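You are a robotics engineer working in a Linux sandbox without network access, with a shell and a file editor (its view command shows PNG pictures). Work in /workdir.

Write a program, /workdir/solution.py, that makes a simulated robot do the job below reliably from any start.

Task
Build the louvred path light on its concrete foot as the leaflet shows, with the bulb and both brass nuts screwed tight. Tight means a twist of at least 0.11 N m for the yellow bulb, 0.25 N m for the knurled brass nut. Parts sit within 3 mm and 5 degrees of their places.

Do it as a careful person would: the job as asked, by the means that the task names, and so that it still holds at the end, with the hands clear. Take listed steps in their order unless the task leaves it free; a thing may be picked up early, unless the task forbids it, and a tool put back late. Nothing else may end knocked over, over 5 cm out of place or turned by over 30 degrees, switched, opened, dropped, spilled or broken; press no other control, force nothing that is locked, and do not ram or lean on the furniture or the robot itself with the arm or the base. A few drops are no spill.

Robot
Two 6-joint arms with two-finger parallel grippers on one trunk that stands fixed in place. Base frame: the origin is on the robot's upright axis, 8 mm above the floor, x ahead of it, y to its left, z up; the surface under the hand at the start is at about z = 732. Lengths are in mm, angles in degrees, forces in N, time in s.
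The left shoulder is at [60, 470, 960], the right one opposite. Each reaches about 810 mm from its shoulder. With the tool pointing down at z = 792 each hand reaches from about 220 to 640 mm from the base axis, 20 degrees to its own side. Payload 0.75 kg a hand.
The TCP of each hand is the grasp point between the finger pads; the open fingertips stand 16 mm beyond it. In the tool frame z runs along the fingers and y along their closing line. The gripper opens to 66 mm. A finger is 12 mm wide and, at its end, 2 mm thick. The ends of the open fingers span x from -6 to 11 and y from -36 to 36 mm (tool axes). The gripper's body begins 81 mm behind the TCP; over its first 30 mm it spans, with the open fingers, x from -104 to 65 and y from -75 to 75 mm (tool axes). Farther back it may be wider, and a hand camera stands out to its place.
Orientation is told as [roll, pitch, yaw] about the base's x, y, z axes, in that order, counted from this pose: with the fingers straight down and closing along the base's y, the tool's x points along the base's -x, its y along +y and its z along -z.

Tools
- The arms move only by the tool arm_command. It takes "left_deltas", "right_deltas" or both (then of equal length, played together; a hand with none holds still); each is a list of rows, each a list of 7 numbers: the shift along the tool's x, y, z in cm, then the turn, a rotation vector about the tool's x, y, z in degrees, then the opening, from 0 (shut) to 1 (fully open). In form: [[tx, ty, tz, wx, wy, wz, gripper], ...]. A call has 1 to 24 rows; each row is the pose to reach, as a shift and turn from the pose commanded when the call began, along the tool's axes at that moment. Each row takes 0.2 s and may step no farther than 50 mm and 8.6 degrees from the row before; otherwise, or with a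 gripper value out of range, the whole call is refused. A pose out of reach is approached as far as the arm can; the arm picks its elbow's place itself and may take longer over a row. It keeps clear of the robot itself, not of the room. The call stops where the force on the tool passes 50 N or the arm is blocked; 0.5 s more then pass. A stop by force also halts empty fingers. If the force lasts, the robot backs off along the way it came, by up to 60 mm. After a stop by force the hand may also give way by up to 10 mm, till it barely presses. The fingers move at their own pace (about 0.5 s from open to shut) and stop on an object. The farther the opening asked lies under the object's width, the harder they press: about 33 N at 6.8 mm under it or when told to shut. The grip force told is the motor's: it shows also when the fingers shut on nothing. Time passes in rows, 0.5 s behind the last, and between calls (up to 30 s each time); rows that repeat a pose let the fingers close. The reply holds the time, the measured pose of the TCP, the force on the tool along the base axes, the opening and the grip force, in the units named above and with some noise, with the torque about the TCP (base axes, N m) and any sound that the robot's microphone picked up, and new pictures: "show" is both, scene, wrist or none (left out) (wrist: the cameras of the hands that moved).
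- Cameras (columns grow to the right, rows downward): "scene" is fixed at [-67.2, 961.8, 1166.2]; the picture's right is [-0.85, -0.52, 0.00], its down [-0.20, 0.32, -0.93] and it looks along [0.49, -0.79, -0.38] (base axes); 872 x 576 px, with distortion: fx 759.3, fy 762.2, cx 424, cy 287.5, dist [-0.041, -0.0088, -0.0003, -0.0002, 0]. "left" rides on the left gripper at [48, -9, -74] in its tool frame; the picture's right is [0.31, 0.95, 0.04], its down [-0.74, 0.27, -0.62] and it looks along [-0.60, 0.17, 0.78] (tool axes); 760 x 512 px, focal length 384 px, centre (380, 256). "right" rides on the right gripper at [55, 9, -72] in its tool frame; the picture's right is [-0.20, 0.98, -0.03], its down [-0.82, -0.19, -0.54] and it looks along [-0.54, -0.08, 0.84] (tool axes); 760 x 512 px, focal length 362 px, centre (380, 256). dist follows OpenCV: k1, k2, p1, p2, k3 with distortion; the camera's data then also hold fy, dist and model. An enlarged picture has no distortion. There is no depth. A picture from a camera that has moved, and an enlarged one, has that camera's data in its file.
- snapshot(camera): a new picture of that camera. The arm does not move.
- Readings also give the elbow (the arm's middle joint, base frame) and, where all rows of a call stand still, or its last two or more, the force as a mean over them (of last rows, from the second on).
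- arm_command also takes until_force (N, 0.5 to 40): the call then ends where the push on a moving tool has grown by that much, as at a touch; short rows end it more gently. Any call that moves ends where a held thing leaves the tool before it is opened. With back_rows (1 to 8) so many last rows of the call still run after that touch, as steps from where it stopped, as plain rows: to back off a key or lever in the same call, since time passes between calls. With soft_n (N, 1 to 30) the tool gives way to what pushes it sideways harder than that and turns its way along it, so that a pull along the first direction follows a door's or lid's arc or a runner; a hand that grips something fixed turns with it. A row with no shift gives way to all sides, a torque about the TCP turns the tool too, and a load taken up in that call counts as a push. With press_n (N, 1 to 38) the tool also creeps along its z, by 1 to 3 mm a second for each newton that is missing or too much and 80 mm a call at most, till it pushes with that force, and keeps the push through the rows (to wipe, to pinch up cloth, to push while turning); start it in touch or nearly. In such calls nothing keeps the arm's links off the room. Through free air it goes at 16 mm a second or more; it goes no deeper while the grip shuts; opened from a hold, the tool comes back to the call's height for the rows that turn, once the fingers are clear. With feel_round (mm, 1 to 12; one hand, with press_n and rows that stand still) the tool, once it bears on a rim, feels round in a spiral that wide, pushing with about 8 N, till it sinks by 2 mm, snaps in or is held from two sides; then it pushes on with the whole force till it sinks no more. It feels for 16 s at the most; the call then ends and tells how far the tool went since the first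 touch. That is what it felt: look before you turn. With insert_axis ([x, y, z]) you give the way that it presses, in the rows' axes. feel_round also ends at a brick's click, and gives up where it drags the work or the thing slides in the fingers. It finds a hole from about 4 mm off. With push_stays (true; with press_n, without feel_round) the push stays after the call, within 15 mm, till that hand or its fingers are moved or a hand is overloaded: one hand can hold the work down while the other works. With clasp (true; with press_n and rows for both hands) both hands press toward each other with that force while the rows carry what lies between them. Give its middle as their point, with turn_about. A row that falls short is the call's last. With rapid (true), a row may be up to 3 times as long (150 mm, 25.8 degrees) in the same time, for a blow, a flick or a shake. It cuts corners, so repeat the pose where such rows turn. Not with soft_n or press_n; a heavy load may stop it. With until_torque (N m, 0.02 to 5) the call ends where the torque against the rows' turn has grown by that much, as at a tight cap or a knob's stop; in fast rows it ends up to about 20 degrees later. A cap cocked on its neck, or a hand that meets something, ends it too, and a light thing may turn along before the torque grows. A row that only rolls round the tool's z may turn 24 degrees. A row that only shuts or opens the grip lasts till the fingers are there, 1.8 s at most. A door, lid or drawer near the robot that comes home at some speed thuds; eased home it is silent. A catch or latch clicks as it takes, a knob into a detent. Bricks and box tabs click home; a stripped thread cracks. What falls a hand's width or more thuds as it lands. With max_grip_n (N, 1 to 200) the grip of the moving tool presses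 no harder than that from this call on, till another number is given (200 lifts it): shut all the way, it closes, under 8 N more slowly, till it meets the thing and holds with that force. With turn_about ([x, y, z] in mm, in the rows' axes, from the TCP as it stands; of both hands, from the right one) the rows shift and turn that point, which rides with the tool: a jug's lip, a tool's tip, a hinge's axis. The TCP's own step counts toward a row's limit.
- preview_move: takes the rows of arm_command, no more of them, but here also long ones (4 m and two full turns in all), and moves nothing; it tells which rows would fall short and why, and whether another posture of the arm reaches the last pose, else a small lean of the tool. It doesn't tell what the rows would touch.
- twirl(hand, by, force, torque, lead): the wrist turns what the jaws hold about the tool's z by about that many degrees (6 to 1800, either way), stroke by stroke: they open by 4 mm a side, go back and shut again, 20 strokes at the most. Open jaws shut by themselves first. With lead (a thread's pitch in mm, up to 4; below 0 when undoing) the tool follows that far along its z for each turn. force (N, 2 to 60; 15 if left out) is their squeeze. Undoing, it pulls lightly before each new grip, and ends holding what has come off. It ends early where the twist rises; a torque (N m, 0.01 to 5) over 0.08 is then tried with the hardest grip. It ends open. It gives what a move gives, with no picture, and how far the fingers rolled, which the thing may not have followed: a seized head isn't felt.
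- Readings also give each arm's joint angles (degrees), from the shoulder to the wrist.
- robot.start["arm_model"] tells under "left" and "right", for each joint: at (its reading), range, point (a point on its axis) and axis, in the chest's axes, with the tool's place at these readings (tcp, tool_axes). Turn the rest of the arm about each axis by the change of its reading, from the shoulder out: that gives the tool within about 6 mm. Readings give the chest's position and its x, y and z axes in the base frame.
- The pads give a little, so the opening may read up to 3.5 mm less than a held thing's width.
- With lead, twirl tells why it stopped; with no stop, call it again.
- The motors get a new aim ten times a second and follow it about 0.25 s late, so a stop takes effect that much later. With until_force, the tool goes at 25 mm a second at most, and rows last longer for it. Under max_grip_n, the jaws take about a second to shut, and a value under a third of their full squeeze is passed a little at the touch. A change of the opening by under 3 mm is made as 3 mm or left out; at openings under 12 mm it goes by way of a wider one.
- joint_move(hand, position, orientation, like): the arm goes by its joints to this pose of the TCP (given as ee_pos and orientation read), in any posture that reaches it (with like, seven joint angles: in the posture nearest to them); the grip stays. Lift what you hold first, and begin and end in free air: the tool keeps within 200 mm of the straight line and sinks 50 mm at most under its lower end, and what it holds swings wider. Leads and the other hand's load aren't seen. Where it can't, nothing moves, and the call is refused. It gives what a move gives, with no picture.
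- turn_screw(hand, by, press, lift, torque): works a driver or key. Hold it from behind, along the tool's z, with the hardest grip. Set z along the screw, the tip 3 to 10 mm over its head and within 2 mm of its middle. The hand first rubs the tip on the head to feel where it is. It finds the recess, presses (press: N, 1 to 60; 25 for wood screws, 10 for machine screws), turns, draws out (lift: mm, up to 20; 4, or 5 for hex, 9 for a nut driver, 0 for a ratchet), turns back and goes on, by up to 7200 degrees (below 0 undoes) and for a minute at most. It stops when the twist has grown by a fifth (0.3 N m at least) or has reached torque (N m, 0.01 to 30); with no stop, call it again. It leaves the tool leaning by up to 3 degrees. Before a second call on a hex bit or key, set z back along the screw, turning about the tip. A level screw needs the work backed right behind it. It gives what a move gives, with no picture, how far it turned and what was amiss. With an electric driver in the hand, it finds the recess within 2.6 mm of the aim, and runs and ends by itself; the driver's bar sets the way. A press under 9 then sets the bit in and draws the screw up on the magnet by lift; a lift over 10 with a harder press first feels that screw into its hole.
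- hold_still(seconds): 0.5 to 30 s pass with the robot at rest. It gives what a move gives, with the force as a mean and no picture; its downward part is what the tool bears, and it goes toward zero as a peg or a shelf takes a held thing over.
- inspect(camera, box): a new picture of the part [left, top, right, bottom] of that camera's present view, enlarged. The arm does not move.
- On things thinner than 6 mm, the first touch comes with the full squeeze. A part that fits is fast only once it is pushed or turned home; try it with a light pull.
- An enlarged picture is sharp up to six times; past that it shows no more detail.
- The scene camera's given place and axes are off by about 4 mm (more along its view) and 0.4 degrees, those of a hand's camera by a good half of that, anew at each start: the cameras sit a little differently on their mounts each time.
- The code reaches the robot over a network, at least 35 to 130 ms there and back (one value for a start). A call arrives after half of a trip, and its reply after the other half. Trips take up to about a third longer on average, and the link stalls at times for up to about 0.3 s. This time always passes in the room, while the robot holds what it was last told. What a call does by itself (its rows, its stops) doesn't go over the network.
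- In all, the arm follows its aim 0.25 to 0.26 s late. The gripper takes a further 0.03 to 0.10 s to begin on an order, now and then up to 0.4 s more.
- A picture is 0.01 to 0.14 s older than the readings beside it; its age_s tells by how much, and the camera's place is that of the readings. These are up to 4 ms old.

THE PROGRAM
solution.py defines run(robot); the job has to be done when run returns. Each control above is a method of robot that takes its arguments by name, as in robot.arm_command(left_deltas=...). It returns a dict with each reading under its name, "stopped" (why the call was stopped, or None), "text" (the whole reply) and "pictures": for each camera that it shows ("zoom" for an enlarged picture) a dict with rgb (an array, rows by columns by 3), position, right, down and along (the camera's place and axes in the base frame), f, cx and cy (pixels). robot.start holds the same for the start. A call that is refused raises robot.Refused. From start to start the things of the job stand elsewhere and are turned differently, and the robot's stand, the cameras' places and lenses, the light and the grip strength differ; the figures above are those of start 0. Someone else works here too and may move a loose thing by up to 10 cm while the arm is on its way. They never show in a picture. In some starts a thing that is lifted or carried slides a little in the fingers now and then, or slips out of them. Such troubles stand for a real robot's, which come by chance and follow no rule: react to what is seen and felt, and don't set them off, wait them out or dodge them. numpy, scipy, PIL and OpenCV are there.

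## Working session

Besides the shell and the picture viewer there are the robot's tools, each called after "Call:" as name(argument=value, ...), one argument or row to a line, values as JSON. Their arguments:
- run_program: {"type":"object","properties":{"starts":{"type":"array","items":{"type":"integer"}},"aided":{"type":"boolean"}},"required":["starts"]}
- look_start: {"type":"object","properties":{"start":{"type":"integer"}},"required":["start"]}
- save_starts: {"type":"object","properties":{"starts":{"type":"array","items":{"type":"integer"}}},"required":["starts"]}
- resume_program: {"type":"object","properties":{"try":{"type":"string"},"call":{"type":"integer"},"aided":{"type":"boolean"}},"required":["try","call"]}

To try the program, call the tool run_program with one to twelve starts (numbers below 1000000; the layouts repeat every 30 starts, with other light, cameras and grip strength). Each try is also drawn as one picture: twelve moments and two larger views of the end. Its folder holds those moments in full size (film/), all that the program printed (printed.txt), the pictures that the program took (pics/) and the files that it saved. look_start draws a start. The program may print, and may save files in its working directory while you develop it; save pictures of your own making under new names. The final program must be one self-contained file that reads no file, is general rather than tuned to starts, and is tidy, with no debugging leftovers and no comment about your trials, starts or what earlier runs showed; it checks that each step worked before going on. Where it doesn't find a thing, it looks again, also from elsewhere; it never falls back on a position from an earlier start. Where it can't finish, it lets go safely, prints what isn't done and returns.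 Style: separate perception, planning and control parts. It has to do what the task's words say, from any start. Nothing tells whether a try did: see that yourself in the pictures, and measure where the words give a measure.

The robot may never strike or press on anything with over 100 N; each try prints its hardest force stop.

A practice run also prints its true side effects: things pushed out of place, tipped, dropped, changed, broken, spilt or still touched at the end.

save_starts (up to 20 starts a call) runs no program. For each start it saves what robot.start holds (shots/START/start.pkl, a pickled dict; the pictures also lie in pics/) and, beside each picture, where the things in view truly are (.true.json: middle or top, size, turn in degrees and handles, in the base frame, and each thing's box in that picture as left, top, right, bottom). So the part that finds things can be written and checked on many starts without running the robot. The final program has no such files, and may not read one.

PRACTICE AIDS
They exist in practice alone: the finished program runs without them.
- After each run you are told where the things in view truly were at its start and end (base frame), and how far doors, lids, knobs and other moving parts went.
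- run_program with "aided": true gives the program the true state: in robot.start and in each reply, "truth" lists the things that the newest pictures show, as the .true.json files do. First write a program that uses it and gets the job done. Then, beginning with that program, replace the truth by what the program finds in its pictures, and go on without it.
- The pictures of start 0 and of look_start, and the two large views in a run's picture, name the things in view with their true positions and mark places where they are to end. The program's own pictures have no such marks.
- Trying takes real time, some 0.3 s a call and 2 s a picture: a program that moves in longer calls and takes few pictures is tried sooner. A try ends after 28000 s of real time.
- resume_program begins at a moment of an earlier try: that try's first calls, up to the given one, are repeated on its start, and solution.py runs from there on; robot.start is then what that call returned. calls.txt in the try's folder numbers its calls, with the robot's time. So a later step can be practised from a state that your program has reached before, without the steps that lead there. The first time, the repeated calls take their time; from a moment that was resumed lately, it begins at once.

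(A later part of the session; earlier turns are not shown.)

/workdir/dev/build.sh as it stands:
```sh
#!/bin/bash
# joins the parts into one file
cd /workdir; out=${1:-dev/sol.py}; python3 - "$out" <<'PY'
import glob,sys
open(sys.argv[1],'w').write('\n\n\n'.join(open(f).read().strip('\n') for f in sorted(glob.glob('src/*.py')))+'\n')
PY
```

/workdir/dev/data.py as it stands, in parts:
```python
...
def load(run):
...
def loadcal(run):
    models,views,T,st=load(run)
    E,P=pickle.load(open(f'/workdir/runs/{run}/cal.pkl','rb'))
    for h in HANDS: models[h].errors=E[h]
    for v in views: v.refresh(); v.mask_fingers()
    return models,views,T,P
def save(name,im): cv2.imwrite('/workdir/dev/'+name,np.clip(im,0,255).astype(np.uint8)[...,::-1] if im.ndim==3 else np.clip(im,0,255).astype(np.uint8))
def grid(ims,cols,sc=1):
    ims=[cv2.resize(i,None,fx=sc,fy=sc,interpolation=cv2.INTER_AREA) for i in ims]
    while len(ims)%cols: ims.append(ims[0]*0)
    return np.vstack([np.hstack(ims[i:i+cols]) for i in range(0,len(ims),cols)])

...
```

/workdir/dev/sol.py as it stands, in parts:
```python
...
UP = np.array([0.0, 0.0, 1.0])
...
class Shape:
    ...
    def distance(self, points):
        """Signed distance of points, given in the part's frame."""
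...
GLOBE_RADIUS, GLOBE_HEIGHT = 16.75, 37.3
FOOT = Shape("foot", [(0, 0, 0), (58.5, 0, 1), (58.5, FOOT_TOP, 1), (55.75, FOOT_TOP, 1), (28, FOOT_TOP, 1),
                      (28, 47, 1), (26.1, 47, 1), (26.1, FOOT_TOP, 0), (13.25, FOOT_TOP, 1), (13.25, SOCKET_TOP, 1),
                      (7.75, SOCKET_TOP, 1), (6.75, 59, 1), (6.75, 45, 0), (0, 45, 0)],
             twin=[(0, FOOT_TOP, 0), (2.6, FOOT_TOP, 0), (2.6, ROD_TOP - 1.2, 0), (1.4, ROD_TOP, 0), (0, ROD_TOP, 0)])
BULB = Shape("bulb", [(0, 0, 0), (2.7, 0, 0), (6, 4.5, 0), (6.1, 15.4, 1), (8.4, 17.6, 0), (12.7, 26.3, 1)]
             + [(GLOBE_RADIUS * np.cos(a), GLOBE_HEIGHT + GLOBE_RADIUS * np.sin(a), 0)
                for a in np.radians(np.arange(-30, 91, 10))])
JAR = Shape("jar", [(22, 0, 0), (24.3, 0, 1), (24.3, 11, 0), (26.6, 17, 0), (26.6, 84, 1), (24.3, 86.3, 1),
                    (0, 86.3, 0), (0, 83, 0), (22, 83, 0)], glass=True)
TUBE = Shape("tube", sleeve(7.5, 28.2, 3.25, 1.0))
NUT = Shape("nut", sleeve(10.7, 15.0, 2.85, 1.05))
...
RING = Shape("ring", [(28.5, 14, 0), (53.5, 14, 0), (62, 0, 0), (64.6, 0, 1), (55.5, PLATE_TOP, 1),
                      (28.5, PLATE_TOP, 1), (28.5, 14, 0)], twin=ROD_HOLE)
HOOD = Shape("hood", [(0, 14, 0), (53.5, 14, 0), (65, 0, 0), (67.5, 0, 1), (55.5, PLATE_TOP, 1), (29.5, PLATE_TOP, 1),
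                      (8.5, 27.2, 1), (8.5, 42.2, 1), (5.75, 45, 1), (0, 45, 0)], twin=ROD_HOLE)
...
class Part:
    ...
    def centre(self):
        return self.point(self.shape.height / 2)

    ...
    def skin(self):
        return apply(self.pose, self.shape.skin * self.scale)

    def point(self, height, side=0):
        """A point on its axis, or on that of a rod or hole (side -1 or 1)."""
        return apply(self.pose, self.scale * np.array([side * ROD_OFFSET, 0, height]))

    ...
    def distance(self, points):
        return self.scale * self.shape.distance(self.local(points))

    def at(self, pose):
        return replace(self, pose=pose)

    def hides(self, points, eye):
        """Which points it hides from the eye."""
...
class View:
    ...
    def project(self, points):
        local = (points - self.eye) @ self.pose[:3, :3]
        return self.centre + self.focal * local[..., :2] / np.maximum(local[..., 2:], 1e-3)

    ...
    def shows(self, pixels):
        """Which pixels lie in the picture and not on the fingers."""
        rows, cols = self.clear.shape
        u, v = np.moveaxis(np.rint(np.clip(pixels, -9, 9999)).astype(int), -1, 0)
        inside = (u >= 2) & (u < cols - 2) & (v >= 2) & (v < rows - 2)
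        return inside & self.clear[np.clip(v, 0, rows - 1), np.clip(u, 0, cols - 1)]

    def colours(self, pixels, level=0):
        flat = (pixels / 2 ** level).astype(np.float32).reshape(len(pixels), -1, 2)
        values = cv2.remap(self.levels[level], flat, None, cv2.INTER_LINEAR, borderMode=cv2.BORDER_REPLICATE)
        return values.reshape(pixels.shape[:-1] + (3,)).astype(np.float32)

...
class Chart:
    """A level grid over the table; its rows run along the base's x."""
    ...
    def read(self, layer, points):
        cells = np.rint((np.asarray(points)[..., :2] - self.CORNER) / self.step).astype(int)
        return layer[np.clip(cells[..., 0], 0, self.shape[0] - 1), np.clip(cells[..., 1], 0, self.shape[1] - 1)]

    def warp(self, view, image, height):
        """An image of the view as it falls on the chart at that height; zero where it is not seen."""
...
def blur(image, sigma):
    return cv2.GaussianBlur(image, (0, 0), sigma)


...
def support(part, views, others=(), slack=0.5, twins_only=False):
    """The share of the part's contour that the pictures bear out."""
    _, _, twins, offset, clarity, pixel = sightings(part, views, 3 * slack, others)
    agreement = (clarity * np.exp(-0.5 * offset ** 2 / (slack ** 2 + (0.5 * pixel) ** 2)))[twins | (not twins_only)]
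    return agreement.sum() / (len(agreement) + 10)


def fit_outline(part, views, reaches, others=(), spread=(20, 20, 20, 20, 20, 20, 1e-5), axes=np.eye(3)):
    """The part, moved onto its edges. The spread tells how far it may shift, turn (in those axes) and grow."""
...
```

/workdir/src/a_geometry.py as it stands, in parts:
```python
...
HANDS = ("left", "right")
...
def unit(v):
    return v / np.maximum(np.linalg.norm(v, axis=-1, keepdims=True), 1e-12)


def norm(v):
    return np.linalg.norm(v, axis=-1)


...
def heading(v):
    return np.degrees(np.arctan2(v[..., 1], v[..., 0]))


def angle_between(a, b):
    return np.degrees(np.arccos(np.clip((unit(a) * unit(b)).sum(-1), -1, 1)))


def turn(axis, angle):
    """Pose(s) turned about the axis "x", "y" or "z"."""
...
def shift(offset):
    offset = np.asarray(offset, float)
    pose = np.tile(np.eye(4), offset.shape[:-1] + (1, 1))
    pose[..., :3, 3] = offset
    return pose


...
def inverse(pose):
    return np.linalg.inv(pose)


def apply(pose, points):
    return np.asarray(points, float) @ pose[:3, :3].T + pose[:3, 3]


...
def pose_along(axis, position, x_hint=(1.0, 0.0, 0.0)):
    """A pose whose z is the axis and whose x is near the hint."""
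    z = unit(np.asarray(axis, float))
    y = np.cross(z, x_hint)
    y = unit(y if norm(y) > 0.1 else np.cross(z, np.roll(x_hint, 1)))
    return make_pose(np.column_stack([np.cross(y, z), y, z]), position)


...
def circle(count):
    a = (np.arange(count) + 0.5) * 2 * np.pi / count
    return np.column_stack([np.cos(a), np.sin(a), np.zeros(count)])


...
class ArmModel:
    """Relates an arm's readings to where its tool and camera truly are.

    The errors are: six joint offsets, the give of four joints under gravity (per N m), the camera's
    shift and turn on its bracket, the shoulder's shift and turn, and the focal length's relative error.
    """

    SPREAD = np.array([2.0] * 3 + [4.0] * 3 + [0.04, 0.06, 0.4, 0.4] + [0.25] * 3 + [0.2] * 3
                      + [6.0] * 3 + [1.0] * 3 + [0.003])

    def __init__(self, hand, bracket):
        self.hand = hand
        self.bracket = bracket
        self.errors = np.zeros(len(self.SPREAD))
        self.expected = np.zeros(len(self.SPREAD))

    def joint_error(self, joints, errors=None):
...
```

```bash
cd /workdir && sed -i 's/+ \[6.0\] \* 3 + \[1.0\] \* 3 + \[0.003\]/+ [6.0] * 3 + [0.6, 0.6, 0.01] + [0.003]/' src/a_geometry.py && dev/build.sh && cd dev && cat >> data.py <<'EOF'
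def loadparts(run):
    S={s.name:s for s in (FOOT,JAR,RING,HOOD,TUBE,NUT,BULB)}
    return [Part(S[n],p,s) for n,p,s in pickle.load(open(f'/workdir/runs/{run}/parts.pkl','rb'))]
RUNS=['008_start0']+[f'007_start{s}' for s in (2,3,4,6,7,12,13,15,19)]
EOF
cat > t.py <<'EOF'
from data import *
rng=np.random.default_rng(0); out=[]; ims=[]
for run in RUNS:
    models,views,T,(z,P)=loadcal(run); parts=loadparts(run)
    foot=[p for p in parts if p.shape is FOOT][0]
    for h in HANDS:
        V=[v for v in views if v.model.hand==h]; C={}
        for v in V:
            for p in parts:
                if p.shape is JAR or norm(v.eye-p.centre)>480: continue
                S=p.skin[rng.choice(len(p.shape.skin),60)]; S=S[v.shows(v.project(S))]
                if p.shape.radius<20: S=p.centre+(S-p.centre)*.6
                for o in parts:
                    if o is not p: S=S[~o.hides(S,v.eye)]
                if len(S): C.setdefault(p.shape.name,[]).append(v.colours(v.project(S)))
            S=np.c_[rng.uniform(300,620,200),rng.uniform(-300,500,200),np.full(200,z)]; S=S[v.shows(v.project(S))&(norm(S-v.eye)<480)]
            for o in parts: S=S[~replace(o,scale=o.scale*1.1).hides(S,v.eye)]
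            if len(S): C.setdefault('bg',[]).append(v.colours(v.project(S)))
        C={k:np.vstack(c) for k,c in C.items()}; out.append((run,h,C))
        b=C['bg']; w=np.median(b[b[:,0]>b[:,1]*1.05],0); g=np.median(b[b[:,0]<b[:,1]*.9],0)
        print(run,h,'wood',w,'green',g,*[f'{k} {np.median(c,0).astype(int)}' for k,c in C.items() if k in('tube','ring','hood','nut')])
        ims.append(V[4].rgb)
pickle.dump(out,open('/tmp/col.pkl','wb')); save('m.png',grid(ims,5,0.42))
EOF
python3 t.py
```

```text
008_start0 left wood [160. 131.  95.] green [67.  84.5 67.5] ring [55 67 55] tube [127 125 121] hood [38 37 36] nut [86 68 28]
008_start0 right wood [178.  136.5  96. ] green [ 90. 114.  82.] hood [58 54 50] nut [161 132  65] tube [130 123 109]
007_start2 left wood [197. 160. 120.] green [112. 140. 105.] ring [64 79 65] nut [146 120  71] tube [173 167 166]
007_start2 right wood [179. 141. 104.] green [ 86. 113.  84.] hood [51 48 49] tube [114 106 103] nut [137 109  58]
007_start3 left wood [204. 159. 125.] green [109. 134. 107.] ring [72 85 74] tube [189 176 180] nut [122  95  53]
007_start3 right wood [166.  140.5 105. ] green [ 81. 105.  77.] hood [48 47 45] nut [124 106  59] tube [119 117 105]
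007_start4 left wood [198. 164. 109.] green [108.  139.5 104. ] ring [61 80 60] tube [124 124 111] hood [46 44 41] nut [103  78  29]
007_start4 right wood [179. 154. 111.] green [ 96. 120.  92.] hood [57 55 50] nut [133 109  60] tube [122 125 110]
007_start6 left wood [159. 129.  99.] green [ 85. 101.  82.] ring [54 70 59] tube [133 130 130] hood [44 42 44] nut [88 67 29]
007_start6 right wood [159. 123.  96.] green [81. 93. 74.] hood [53 47 48] nut [123  95  52] tube [121 108 101]
007_start7 left wood [177. 155.  99.] green [ 81. 110.  80.] ring [62 85 61] tube [148 155 134] hood [39 41 36] nut [91 70 18]
007_start7 right wood [186. 163. 118.] green [ 96.  125.5 104. ] hood [53 52 51] nut [127 111  51] tube [134 136 124]
007_start12 left wood [180. 149. 115.] green [ 89. 116.  97.] ring [61 76 69] tube [161 158 169] nut [117  93  53] hood [46 44 49]
007_start12 right wood [174. 140. 108.] green [74. 97. 80.] hood [47 45 48] nut [153 120  65] tube [111 104 101]
007_start13 left wood [182.  146.5  99. ] green [110.5 131.5  96.5] ring [70 81 64] tube [165 152 142] hood [47 42 39] nut [98 74 36]
007_start13 right wood [175. 157. 115.] green [106. 138. 116.] hood [56 56 57] nut [114 104  62] tube [109 109 103]
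007_start15 left wood [185. 145.  98.] green [121. 135. 113.] ring [61 71 58] tube [170 156 152]
007_start15 right wood [174. 146.  90.] green [ 99.  125.   91.5] hood [51 50 43] nut [130 114  48] tube [104 103  84] ring [60 79 59]
007_start19 left wood [183. 154. 117.] green [68. 91. 76.] ring [63 82 64] tube [137 137 131] hood [43 42 42] nut [96 78 37]
007_start19 right wood [181.  149.5 107. ] green [ 77. 110.  89.] hood [51 50 47] nut [131 112  49] tube [118 120 108]
```

View /workdir/dev/m.png

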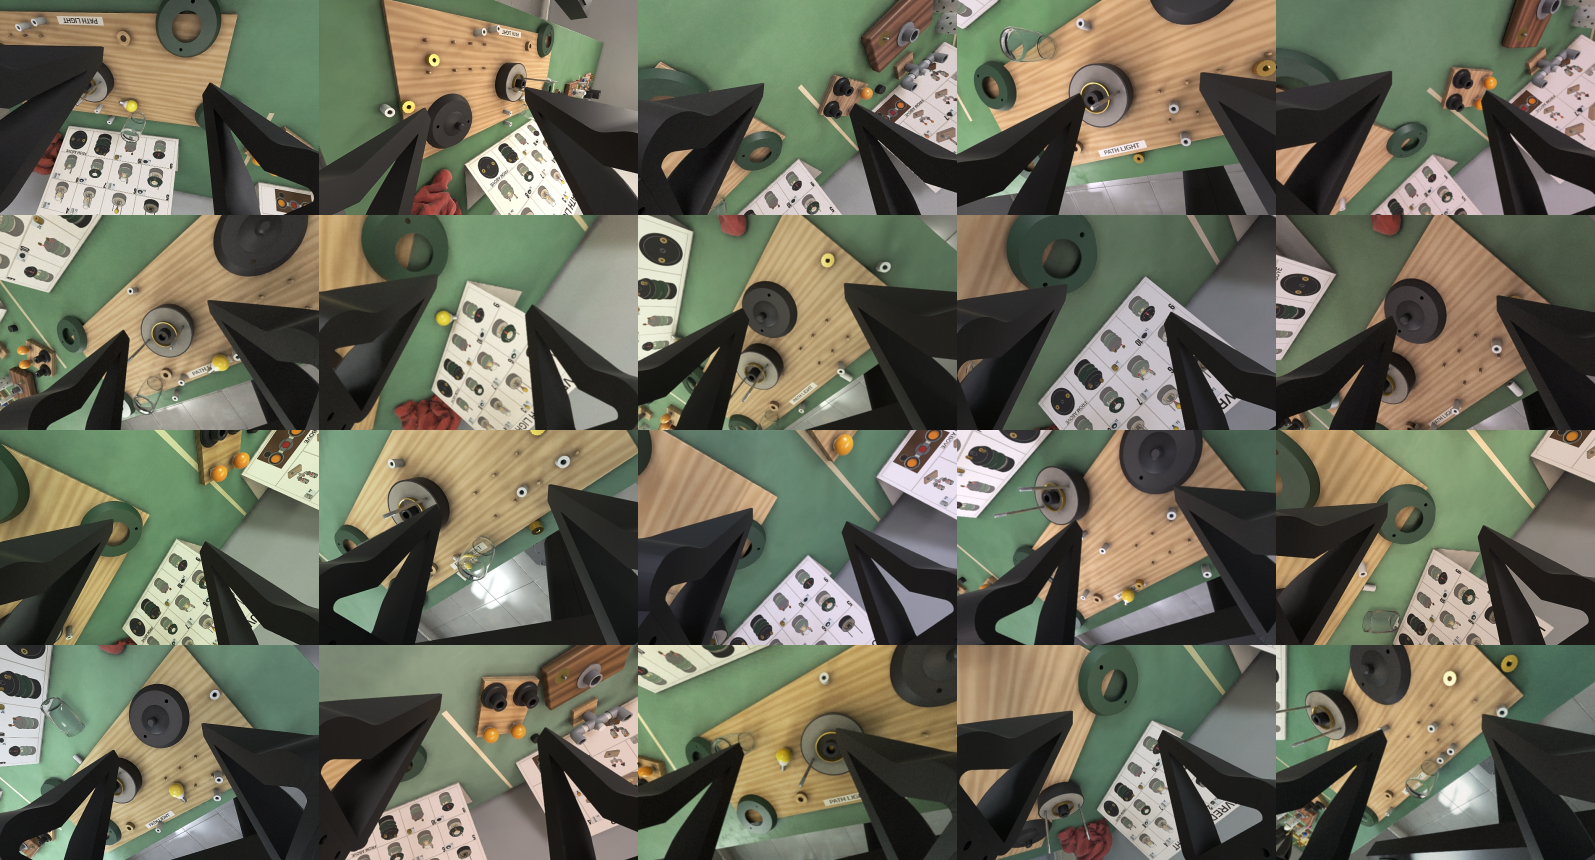

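```bash
cd /workdir/dev && cat > t.py <<'EOF'
from data import *
def cues(view):
    logs=np.log(view.levels[0].astype(np.float32)+8)
    grey=np.median(logs[~view.clear][::50],0); logs-=grey-grey.mean()
    r,g,b=cv2.split(logs); light=(r+g+b)/3
    lines=np.abs(blur(light,0.7)-blur(light,2.0))
    return dict(dark=-light,pale=-2*np.hypot(r-g,g-b),yellow=(r+g)/2-b,lines=lines/(lines+0.04),red=r-g)
def spots(views,C,cue,chart,height,inner,outer):
    total,count=np.zeros((2,)+chart.shape,np.float32)
    for v,c in zip(views,C):
        f=chart.warp(v,np.dstack([c[cue]*v.clear,v.clear]).astype(np.float32),height)
        a,b=(blur(f,s/chart.step) for s in (inner,outer))
        w=a[...,1]**2
        total+=w*np.clip(a[...,0]/(a[...,1]+1e-6)-b[...,0]/(b[...,1]+1e-6),-.3,.3); count+=w
    return total/(count+1)
ims=[]
for run in ('007_start13','007_start4','007_start19'):
    models,views,T,(z,P)=loadcal(run); parts=loadparts(run); C=[cues(v) for v in views]; t=time.time()
    for cue,st,h,a,b,k,names in (('dark',4,8,20,45,800,'foot ring hood'),('pale',2,10,3,9,1000,'tube'),('yellow',2,5,4,12,1000,'nut bulb'),('lines',2,82,1,8,1500,'jar')):
        m=spots(views,C,cue,Chart(st),z+h,a,b); im=cv2.cvtColor(cv2.resize(np.clip(m*k,0,255).astype(np.uint8),(576,312)),cv2.COLOR_GRAY2RGB)
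        for p in parts:
            if p.shape.name in names: cv2.circle(im,(int((p.centre[1]+440)/2),int((p.centre[0]-170)/2)),int(p.size/2)+4,(255,0,0))
        ims.append(im[:,40:])
    print(time.time()-t)
save('m.png',np.hstack([np.vstack(ims[i:i+4]) for i in (0,4,8)]))
EOF
python3 t.py
```

```text
0.7995932102203369
0.7814645767211914
0.8071694374084473
```

View /workdir/dev/m.png

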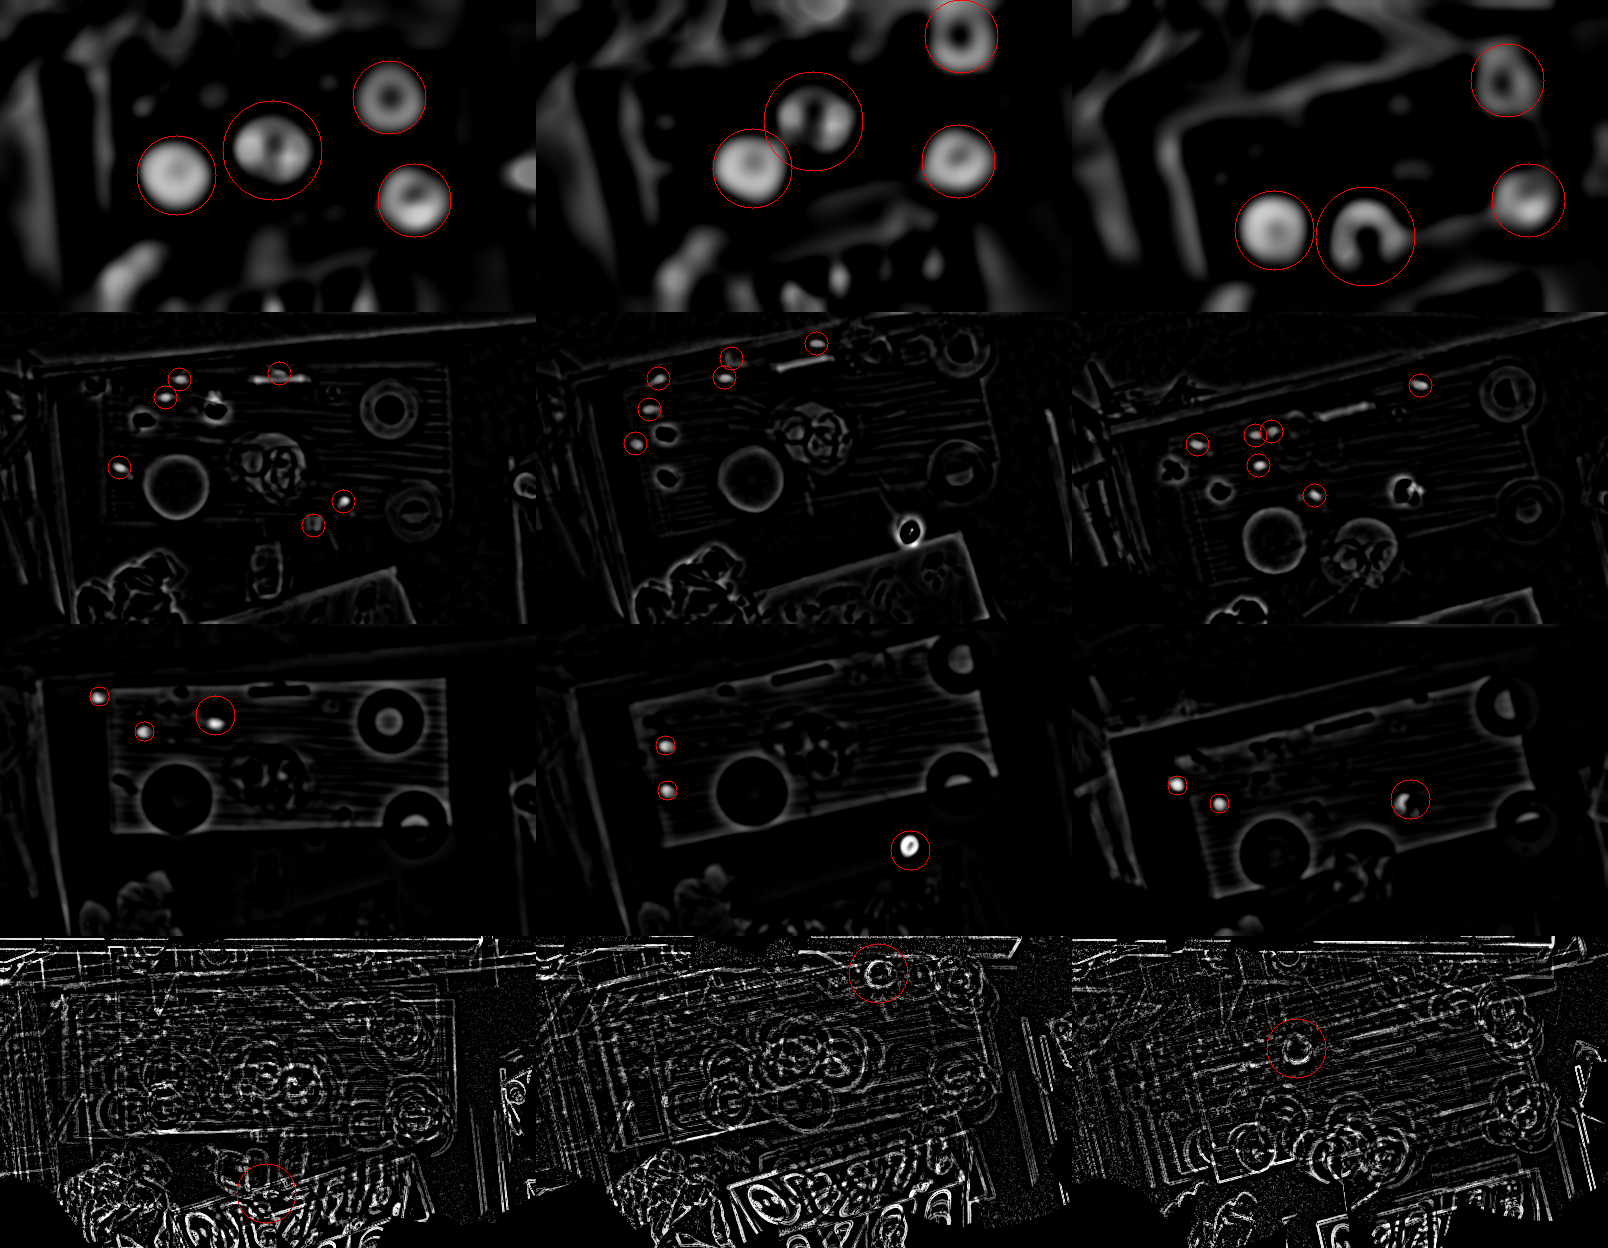

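```bash
cd /workdir && cat > src/d_finding.py <<'EOF'
# =====================================================================================
# Perception: finding the parts and the bench
# =====================================================================================

CONVINCING = {"foot": 0.42, "hood": 0.42, "ring": 0.45, "bulb": 0.4, "jar": 0.36, "tube": 0.38, "nut": 0.38}


def log_colours(view):
    """Red, green and blue on a log scale, with the grey of the fingers as white balance."""
    logs = np.log(view.levels[0].astype(np.float32) + 8)
    grey = np.median(np.vstack([logs[~view.clear][::50], np.zeros(3, np.float32)]), 0)
    return cv2.split(logs - (grey - grey.mean()))


def darkness(red, green, blue):
    return -(red + green + blue) / 3


def paleness(red, green, blue):
    return -2 * np.minimum(np.hypot(red - green, green - blue), 0.3)


def yellowness(red, green, blue):
    return np.maximum(np.minimum(red, green) - blue, 0.35) / 2


def woodiness(red, green, blue):
    return np.clip((red - green) / 0.15, -1, 1) * (green - blue > 0.08)


def edginess(red, green, blue):
    lines = blur(np.abs(blur(green, 0.7) - blur(green, 2.0)), 0.8)
    return lines / (lines + 0.04)


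def vote(views, layers):
    """The mean of the views' layers, each a pair of channels: weighted value and weight."""
    total = sum(layers(view) for view in views)
    return total[..., 0] / (total[..., 1] + 0.5)


def cue_image(view, cue):
    return np.dstack([cue(*log_colours(view)) * view.clear, view.clear]).astype(np.float32)


def peaks(layer, spacing, count):
    """Cells of the highest local maxima."""
    cells = np.argwhere((layer == ndimage.maximum_filter(layer, spacing)) & (layer > 0))
    return cells[np.argsort(-layer[tuple(cells.T)])[:count]]


def blobs(views, cue, heights, radius, count, allowed):
    """Places where the views agree on a round spot that stands out by the cue."""
    chart = Chart(2 if radius < 30 else 4)
    images = {view: cue_image(view, cue) for view in views}

    def contrast(view, height):
        flat = chart.warp(view, images[view], height)
        round_about = cv2.blur(flat, (int(3 * radius / chart.step) * 2 + 1,) * 2)
        lift = flat[..., 0] - flat[..., 1] * round_about[..., 0] / (round_about[..., 1] + 1e-6)
        return np.dstack([np.clip(lift, -0.4, 0.4), flat[..., 1]])

    layers = []
    for height in heights:
        mean = blur(vote(views, lambda view: contrast(view, height)), 0.7 * radius / chart.step)
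        (xx, xy), (_, yy) = (np.gradient(g) for g in np.gradient(mean))
        layers.append((-(xx + yy) - np.hypot(xx - yy, 2 * xy)) * allowed(chart.points(height)))
    level = np.argmax(layers, 0)
    return [np.r_[chart.place(cell), heights[level[tuple(cell)]]]
            for cell in peaks(np.max(layers, 0), int(1.5 * radius / chart.step), count)]


def centred(shape, scale, place, axis, height=None):
    """A part along the axis whose middle, or whose point at that height, is at the place."""
    height = shape.height / 2 if height is None else height
    return Part(shape, pose_along(axis, place - unit(axis) * height * scale), scale)


def jar_guesses(views, floors, scale, allowed, count=8):
    """Standing and lying jars whose two rims run along edges that all views show."""
    chart, spacing = Chart(2), 2.5
    heights = np.arange(min(floors), max(floors) + JAR.height * scale + spacing, spacing)
    images = {view: cue_image(view, edginess) for view in views}
    volume = np.array([vote(views, lambda view: chart.warp(view, images[view], height)) for height in heights])
    volume -= ndimage.uniform_filter(volume, 7)
    rims = np.vstack([circle(36) * 24.3 + UP * (JAR.height - 1), circle(20) * 23.5 + UP * 3]) * scale
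    jars, scores = [], []
    for floor, axis in itertools.product(floors, [UP, *circle(36)]):
        jar = centred(JAR, scale, UP * (floor + scale * (JAR.height / 2 if axis[2] else JAR.radius)), axis)
        cells = np.rint((apply(jar.pose, rims) - UP * heights[0]) / [chart.step, chart.step, spacing]).astype(int)
        jars.append(jar)
        scores.append(sum(np.roll(volume[k], (-i, -j), (0, 1)) for i, j, k in cells))
    best = np.argmax(scores, 0)
    found = peaks(np.max(scores, 0) * allowed(chart.points(max(floors) + 10)), 9, count)
    return [[jars[best[i, j]].at(shift(np.r_[chart.place((i, j)), 0]) @ jars[best[i, j]].pose)] for i, j in found]


def guesses(shape, views, floors, scale, allowed, count):
    """For each likely place, the ways in which the part may lie there."""
    if shape is JAR:
        return jar_guesses(views, floors, scale, allowed)
    level, leaning = list(circle(12)[:6]), list(unit(circle(5) + 1.4 * UP))
    cue, radius, rises, height, axes = {
        "foot": (darkness, 58, [5], 5, [UP]),
        "hood": (darkness, 64, [8], 8, [UP]),
        "ring": (darkness, 64, [8], 8, [UP]),
        "tube": (paleness, 8, [7, 14], None, [UP] + level),
        "nut": (yellowness, 10, [9], None, [UP] + level + leaning),
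        "bulb": (yellowness, 16, [17, 27, 38], GLOBE_HEIGHT, [UP, -UP, *circle(10), *leaning, *(-a for a in leaning)]),
    }[shape.name]
    heights = [floor + rise * scale for floor in floors for rise in rises]
    return [[centred(shape, scale, place, axis, height) for axis in axes]
            for place in blobs(views, cue, heights, radius * scale, count, allowed)]


def nearest_views(views, part, count):
    points = part.skin[::20]
    return sorted(views, key=lambda v: -v.shows(v.project(points)).mean() / norm(v.eye - part.centre))[:count]


def refine(trials, views, others):
    """The best fit that any of the trial poses leads to, with its support."""
    shape = trials[0].shape
    views = nearest_views(views, trials[0], 7)
    others = [other for other in others if norm(other.centre - trials[0].centre) < 160]
    reaches = (14, 10, 7, 5, 3) if shape.radius > 40 else (7, 4, 3)
    part = max((fit_outline(trial, views, reaches) for trial in trials), key=lambda p: support(p, views, slack=0.8))
    return fit_outline(part, views, (2, 1.5), others), views, others


def find_parts(shape, count, views, floors, scale, known, allowed):
    """Up to that many parts of a shape, apart from the known ones."""
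    def vacant(points):
        clear = allowed(points)
        for other in known:
            near = norm(points - other.centre) < other.size + 5
            clear[near] &= other.distance(points[near]) > 3
        return clear

    fits = []
    for trials in guesses(shape, views, floors, scale, vacant, 2 * count + 4):
        part, seen_from, others = refine(trials, views, known)
        fits.append((support(part, seen_from, others), part))
    found = []
    for strength, part in sorted(fits, key=lambda fit: -fit[0]):
        if all(norm(part.centre - other.centre) > shape.radius * 1.5 for other in found + known):
            part.strength = strength
            found.append(part)
    return found
EOF
dev/build.sh; cd dev; cat > t.py <<'EOF'
from data import *
for run in sys.argv[1:]:
    models,views,T,(z,P)=loadcal(run); parts=loadparts(run); sc=np.mean([p.scale for p in parts if p.shape.has_twins]); known=[]; o=run
    for sh,n in ((HOOD,1),(RING,2),(FOOT,1),(BULB,1),(JAR,1),(NUT,2),(TUBE,6)):
        t=time.time()
        F=find_parts(sh,n,views,(z,z-11.5*sc),sc,known,lambda p:np.ones(p.shape[:-1],bool))
        o+=f' | {sh.name} {time.time()-t:.0f}s'
        for f in F[:n+1]:
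            q=min((p for p in parts if p.shape is sh),key=lambda p:norm(p.centre-f.centre)); a=angle_between(q.axis,f.axis); a=min(a,180-a) if sh in(TUBE,NUT) else a
            o+=f' {f.strength*100:.0f}'+('' if norm(q.centre-f.centre)<1.5 and a<4 else '~' if norm(q.centre-f.centre)<15 else 'x')
        known+=F[:n]
    print(o)
EOF
export OMP_NUM_THREADS=1 OPENBLAS_NUM_THREADS=1; (python3 t.py 008_start0 007_start{2,3,4,6} > /tmp/a.txt &  python3 t.py 007_start{7,12,13,15,19} > /tmp/b.txt; wait); cat /tmp/a.txt /tmp/b.txt
```

```text
008_start0 | hood 2s 61 40x | ring 2s 84 78 16x | foot 3s 17x 14x | bulb 8s 80 74x | jar 8s 10x 9x | nut 4s 73 42x 40x | tube 6s 73 68 52~ 51~ 46~ 42x 39x
007_start2 | hood 2s 69 39x | ring 2s 75 25~ 21x | foot 3s 57 23x | bulb 7s 72 31x | jar 6s 32x 22x | nut 4s 42~ 35x 29~ | tube 6s 58~ 49~ 49~ 46x 39x 39~ 38~
007_start3 | hood 2s 59 28x | ring 2s 57 18x 18x | foot 3s 52 18x | bulb 7s 68 66x | jar 6s 18x 15x | nut 4s 67 48x 33x | tube 6s 67 52~ 45~ 44~ 41~ 37x 36~
007_start4 | hood 2s 21x 17x | ring 2s 17x 15x 14x | foot 3s 12x 10x | bulb 7s 68~ 25x | jar 6s 14x 12x | nut 4s 38~ 33x 32~ | tube 6s 51~ 49~ 47~ 40~ 37~ 34~ 32x
007_start6 | hood 2s 57 18x | ring 2s 24~ 21~ 18x | foot 3s 16x 16x | bulb 7s 65 27x | jar 6s 22x 21x | nut 4s 73 36~ 30x | tube 6s 44~ 43~ 42~ 41~ 40~ 36x 34~
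007_start7 | hood 2s 59 21x | ring 2s 67 27~ 26x | foot 3s 58 20x | bulb 7s 65x 62~ | jar 7s 21x 19x | nut 4s 68 46x 39x | tube 6s 75 48~ 46~ 43~ 42~ 40x 39~
007_start12 | hood 2s 52 35x | ring 2s 71 18x 14x | foot 3s 17x 13x | bulb 7s 70x 62 | jar 6s 25x 23x | nut 4s 40x 39x 36~ | tube 6s 48~ 46~ 44~ 41~ 39x 39~ 38~
007_start13 | hood 2s 66 29x | ring 2s 70 69 27x | foot 3s 24x 17x | bulb 7s 57x 51x | jar 6s 49~ 27x | nut 4s 67 39x 35~ | tube 6s 61 50~ 46~ 45~ 43~ 40~ 39x
007_start15 | hood 2s 53 30x | ring 2s 63 57 25x | foot 3s 17x 16x | bulb 7s 55x 53x | jar 6s 24x 21x | nut 4s 42x 33~ 31x | tube 6s 62 59 51 36~ 36~ 33x 32x
007_start19 | hood 2s 49 37x | ring 2s 72 17x 12x | foot 3s 14x 8x | bulb 7s 43x 37x | jar 6s 20x 16x | nut 4s 65 39~ 38x | tube 6s 41~ 41~ 39x 38x 34x 34~ 33~
```

```bash
cd /workdir/dev; cat > t2.py <<'EOF'
from data import *
for run in sys.argv[1:]:
    models,views,T,(z,P)=loadcal(run); parts=loadparts(run); sc=np.mean([p.scale for p in parts if p.shape.has_twins]); known=[]; o=run
    for sh,n in ((HOOD,1),(RING,2),(FOOT,1),(BULB,1),(JAR,1),(NUT,2),(TUBE,6)):
        def vacant(points):
            clear=np.ones(points.shape[:-1],bool)
            for other in known:
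                near = norm(points - other.centre) < other.size + 5
                clear[near] &= other.distance(points[near]) > 3
            return clear
        G=guesses(sh,views,(z,z-11.5*sc),sc,vacant,20); o+=f' | {sh.name}'
        for p in parts:
            if p.shape is sh:
                h={'bulb':GLOBE_HEIGHT,'foot':5}.get(sh.name,sh.height/2)
                D=np.array([g[0].point(h)-p.point(h) for g in G]); i=norm(D).argmin(); o+=f' #{i}:{norm(D[i,:2]):.0f}/{D[i,2]:.0f}'; known.append(p)
    print(o)
EOF
export OMP_NUM_THREADS=1 OPENBLAS_NUM_THREADS=1; (python3 t2.py 008_start0 007_start{2,3,4,6} > /tmp/a.txt &  python3 t2.py 007_start{7,12,13,15,19} > /tmp/b.txt; wait); cat /tmp/a.txt /tmp/b.txt
```

```text
008_start0 | hood #0:11/0 | ring #1:10/-12 #2:6/-8 | foot #3:34/-0 | bulb #1:4/9 | jar #2:218/-17 | nut #1:2/-10 #0:2/-10 | tube #2:2/11 #3:1/-12 #4:1/-12 #7:0/-12 #0:1/11 #1:2/-12
007_start2 | hood #0:6/-12 | ring #2:20/-12 #1:12/0 | foot #3:12/-12 | bulb #0:4/-1 | jar #0:213/-28 | nut #4:7/1 #0:1/-10 | tube #0:1/-12 #4:0/-12 #1:2/-12 #2:1/-12 #3:2/-12 #7:10/-0
007_start3 | hood #0:7/0 | ring #4:20/-8 #2:8/-7 | foot #1:11/-12 | bulb #0:5/9 | jar #6:385/-16 | nut #5:6/1 #3:1/-10 | tube #0:1/10 #2:2/-12 #3:11/-1 #8:3/-12 #1:1/11 #7:0/-0
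007_start4 | hood #0:16/-12 | ring #2:23/-12 #1:18/-11 | foot #3:37/-0 | bulb #0:2/-1 | jar #5:231/-17 | nut #0:3/-10 #1:0/-10 | tube #5:3/12 #7:3/12 #0:3/11 #3:2/-12 #8:1/-12 #12:9/0
007_start6 | hood #0:13/-0 | ring #2:14/-12 #1:14/-9 | foot #3:25/-12 | bulb #0:2/0 | jar #3:196/-27 | nut #1:7/1 #0:3/-11 | tube #1:1/-12 #4:3/-12 #7:4/-12 #2:11/-0 #9:9/-0 #0:3/-12
007_start7 | hood #0:2/-12 | ring #3:15/-12 #1:9/-12 | foot #2:16/-12 | bulb #0:3/-0 | jar #3:316/-17 | nut #1:4/-3 #0:2/-10 | tube #3:1/-12 #8:4/-12 #2:10/-0 #6:2/-0 #1:2/-12 #5:0/-12
007_start12 | hood #0:2/-11 | ring #3:20/-11 #1:7/0 | foot #2:9/-11 | bulb #1:3/10 | jar #5:298/-16 | nut #4:4/-10 #1:2/-10 | tube #0:1/11 #4:1/-12 #2:1/-12 #6:3/-12 #5:2/-12 #1:0/11
007_start13 | hood #0:6/-0 | ring #3:10/0 #1:8/0 | foot #3:18/-12 | bulb #0:6/-1 | jar #1:2/-1 | nut #1:0/-1 #0:2/-10 | tube #2:1/-12 #5:1/-12 #12:11/0 #7:5/-0 #0:2/-12 #4:3/-12
007_start15 | hood #0:2/-12 | ring #2:11/0 #1:4/-10 | foot #3:17/-12 | bulb #0:8/10 | jar #7:157/-26 | nut #0:1/-10 #1:1/-10 | tube #3:1/-12 #1:3/-7 #2:2/-11 #7:4/-0 #0:2/-12 #8:6/0
007_start19 | hood #0:2/-12 | ring #5:24/-12 #1:13/-8 | foot #2:34/-12 | bulb #0:10/-1 | jar #7:323/-17 | nut #1:4/1 #0:2/-11 | tube #5:2/-12 #0:2/-12 #8:4/-12 #3:3/-13 #7:2/-12 #1:3/-12
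```

```bash
cd /workdir && python3 - <<'EOF'
s=open('/workdir/src/d_finding.py').read()
a=s.index('def vote(')
s=s[:a]+'''def cue_volume(views, cue, chart, heights, known=()):
    """The views' mean cue over the chart at each height, leaving out what the known parts cover."""
    total = np.zeros((len(heights), *chart.shape, 2), np.float32)
    for view in views:
        seen = view.clear.astype(np.uint8)
        for part in known:
            if (apply(inverse(view.pose), part.centre)[2]) > part.size:
                cv2.fillConvexPoly(seen, cv2.convexHull(view.project(part.skin).astype(np.int32)), 0)
        seen = cv2.erode(seen, None, iterations=2)
        image = np.dstack([cue(*log_colours(view)) * seen, seen]).astype(np.float32)
        for layer, height in zip(total, heights):
            layer += chart.warp(view, image, height)
    return total[..., 0] / (total[..., 1] + 0.5)


def peaks(layer, spacing, count):
    """Cells of the highest local maxima."""
    cells = np.argwhere((layer == ndimage.maximum_filter(layer, spacing)) & (layer > 0))
    return cells[np.argsort(-layer[tuple(cells.T)])[:count]]


BOARD_SIZE = np.array([290.0, 655.0, 11.3])


def find_board(views, height, scale):
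    """The pose of the board's top, with its long side along y."""
    chart = Chart(1)
    wood = cue_volume(views, woodiness, chart, [height])[0]

    def best_at(angle):
        frame = shift(np.r_[chart.CORNER + chart.EXTENT / 2, height]) @ turn("z", angle) @ shift([-400, -600, 0])
        onto = (shift(np.r_[-chart.CORNER, 0]) @ frame)[np.ix_([1, 0], [1, 0, 3])]
        squared = cv2.warpAffine(wood, onto, (1200, 800), flags=cv2.WARP_INVERSE_MAP)
        cover = cv2.blur(squared, tuple(int(n * scale / 2) * 2 + 1 for n in BOARD_SIZE[1::-1]))
        return cover.max(), angle, frame @ shift([*np.unravel_index(cover.argmax(), cover.shape), 0])

    rough = max(map(best_at, np.arange(-60, 61, 3)))[1]
    return max(map(best_at, rough + np.arange(-3, 3, 0.2)))[2]


def find_leaflet(points, table):
    """The slanted leaflet among the room's points: a pose at its lower edge (z is its normal), and its width."""
    points = points[(points[:, 2] > table + 15) & (points[:, 0] > 520) & (points[:, 0] < 1100) & (points[:, 1] < 560)]
    a, b, c = points[np.random.default_rng(0).integers(len(points), size=(3, 600))]
    normals = unit(np.cross(b - a, c - a))
    close = (np.abs(((points - a[:, None]) * normals[:, None]).sum(2)) < 3) & (norm(normals[:, :2]) > 0.5)[:, None]
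    sheet = points[close[close.sum(1).argmax()]]
    normal = np.linalg.svd(sheet - sheet.mean(0))[2][2]
    normal *= np.sign(normal[2])
    pose = pose_along(normal, sheet.mean(0), UP)
    low, high = np.percentile(apply(inverse(pose), sheet)[:, 1], [1, 99])
    width = max(high - low + 30, 830 - (high - low))
    return pose @ shift([(table - pose[2, 3]) / pose[2, 0], (low + high) / 2, 0]), width
'''
open('/workdir/src/d_finding.py','w').write(s)
EOF
dev/build.sh; cd dev; cat > t.py <<'EOF'
from data import *
ims=[]
for run in RUNS:
    models,views,T,(z,P)=loadcal(run); parts=loadparts(run); sc=np.mean([p.scale for p in parts if p.shape.has_twins]); t=time.time()
    B=find_board(views,z,sc); L,w=find_leaflet(P,z-11.3*sc)
    print(run,round(time.time()-t,1),B[:3,3],heading(B[:,0]).round(1),[(t['centre'],t['yaw'],t['size']) for t in T if 'light' in t['name'] and 'board' in t['name'] or 'leaflet' in t['name'] and t['centre'][1]<600],L[:3,3],L[:3,2],w.round())
    g=apply(B,np.dstack([*np.meshgrid(np.arange(-150,20,.8),np.arange(-335,140,.8),indexing='ij'),np.zeros((213,594))+(0 if len(ims)%2 else 9)])*sc)
    A=np.array([np.where(v.shows(v.project(g))[...,None],v.colours(v.project(g)),np.nan) for v in views]); im=np.nan_to_num(np.nanmean(A,0)); im=np.clip((im-blur(im,20))*3+128,0,255).astype(np.uint8)
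    for y in range(-300,140,50): cv2.putText(im,'|%d'%y,(int((y+335)/.8)-1,10),0,.35,(255,0,0))
    for x in range(-100,20,50): cv2.putText(im,'_%d'%x,(0,int((x+150)/.8)),0,.35,(255,0,0))
    ims.append(im)
save('m.png',np.vstack([grid(ims[:6],3),grid([np.median(ims[k::2],0).astype(np.uint8) for k in (0,1)],2,1.5)]))
EOF
python3 t.py 2>&1 | grep -v -e Warn -e nanmean
```

```text
008_start0 0.9 [465.22 210.37 743.6 ] 8.2 [([455.0, 213.0, 744.0], -82.0, [655.0, 290.0, 23.0]), ([770.0, 292.0, 865.0], -80.0, [420.0, 193.0, 265.0])] [694.14 215.48 732.32] [-0.85 -0.16  0.5 ] 546.0
007_start2 0.7 [503.36  72.8  750.26] -5.2 [([509.0, 75.0, 751.0], -96.0, [662.0, 293.0, 24.0]), ([874.0, 108.0, 872.0], -99.0, [420.0, 193.0, 265.0])] [774.74 151.74 738.87] [-0.85  0.13  0.51] 492.0
007_start3 0.7 [466.35  16.96 753.46] -9.4 [([469.0, 19.0, 755.0], -100.0, [649.0, 287.0, 23.0]), ([869.0, 36.0, 877.0], -99.0, [420.0, 193.0, 265.0])] [770.56  59.15 742.32] [-0.86  0.13  0.5 ] 452.0
007_start4 0.7 [399.82 196.53 744.73] 12.6 [([402.0, 200.0, 745.0], -77.0, [682.0, 302.0, 24.0]), ([774.0, 320.0, 865.0], -72.0, [420.0, 193.0, 265.0])] [678.33 289.08 733.01] [-0.83 -0.26  0.5 ] 436.0
007_start6 0.7 [409.11 204.76 760.43] 10.6 [([406.0, 210.0, 761.0], -79.0, [681.0, 302.0, 24.0]), ([791.0, 370.0, 881.0], -89.0, [420.0, 193.0, 265.0])] [697.44 255.63 748.73] [-0.86 -0.    0.51] 578.0
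007_start7 0.6 [523.59 141.85 743.83] 8.0 [([522.0, 149.0, 744.0], -81.0, [686.0, 304.0, 24.0])] [800.   298.36 732.05] [-0.85 -0.17  0.5 ] 477.0
007_start12 0.7 [433.53 177.33 749.73] 2.0 [([436.0, 181.0, 751.0], -88.0, [656.0, 290.0, 23.0]), ([817.0, 189.0, 872.0], -102.0, [420.0, 193.0, 265.0])] [717.95 200.55 738.46] [-0.85  0.18  0.49] 474.0
007_start13 0.7 [433.95 200.52 749.57] 1.8 [([435.0, 203.0, 750.0], -88.0, [673.0, 298.0, 24.0]), ([848.0, 258.0, 870.0], -72.0, [420.0, 193.0, 265.0])] [748.56 243.36 738.  ] [-0.83 -0.26  0.49] 472.0
007_start15 0.7 [438.34 -38.76 753.44] -11.8 [([436.0, -31.0, 755.0], -102.0, [654.0, 290.0, 23.0]), ([805.0, 40.0, 876.0], -114.0, [420.0, 193.0, 265.0])] [777.46 208.4  742.2 ] [-0.79  0.35  0.5 ] 673.0
007_start19 0.7 [496.04 213.03 759.17] 14.6 [([495.0, 219.0, 761.0], -75.0, [674.0, 298.0, 24.0])] [795.74 343.4  747.57] [-0.84 -0.22  0.5 ] 466.0
```

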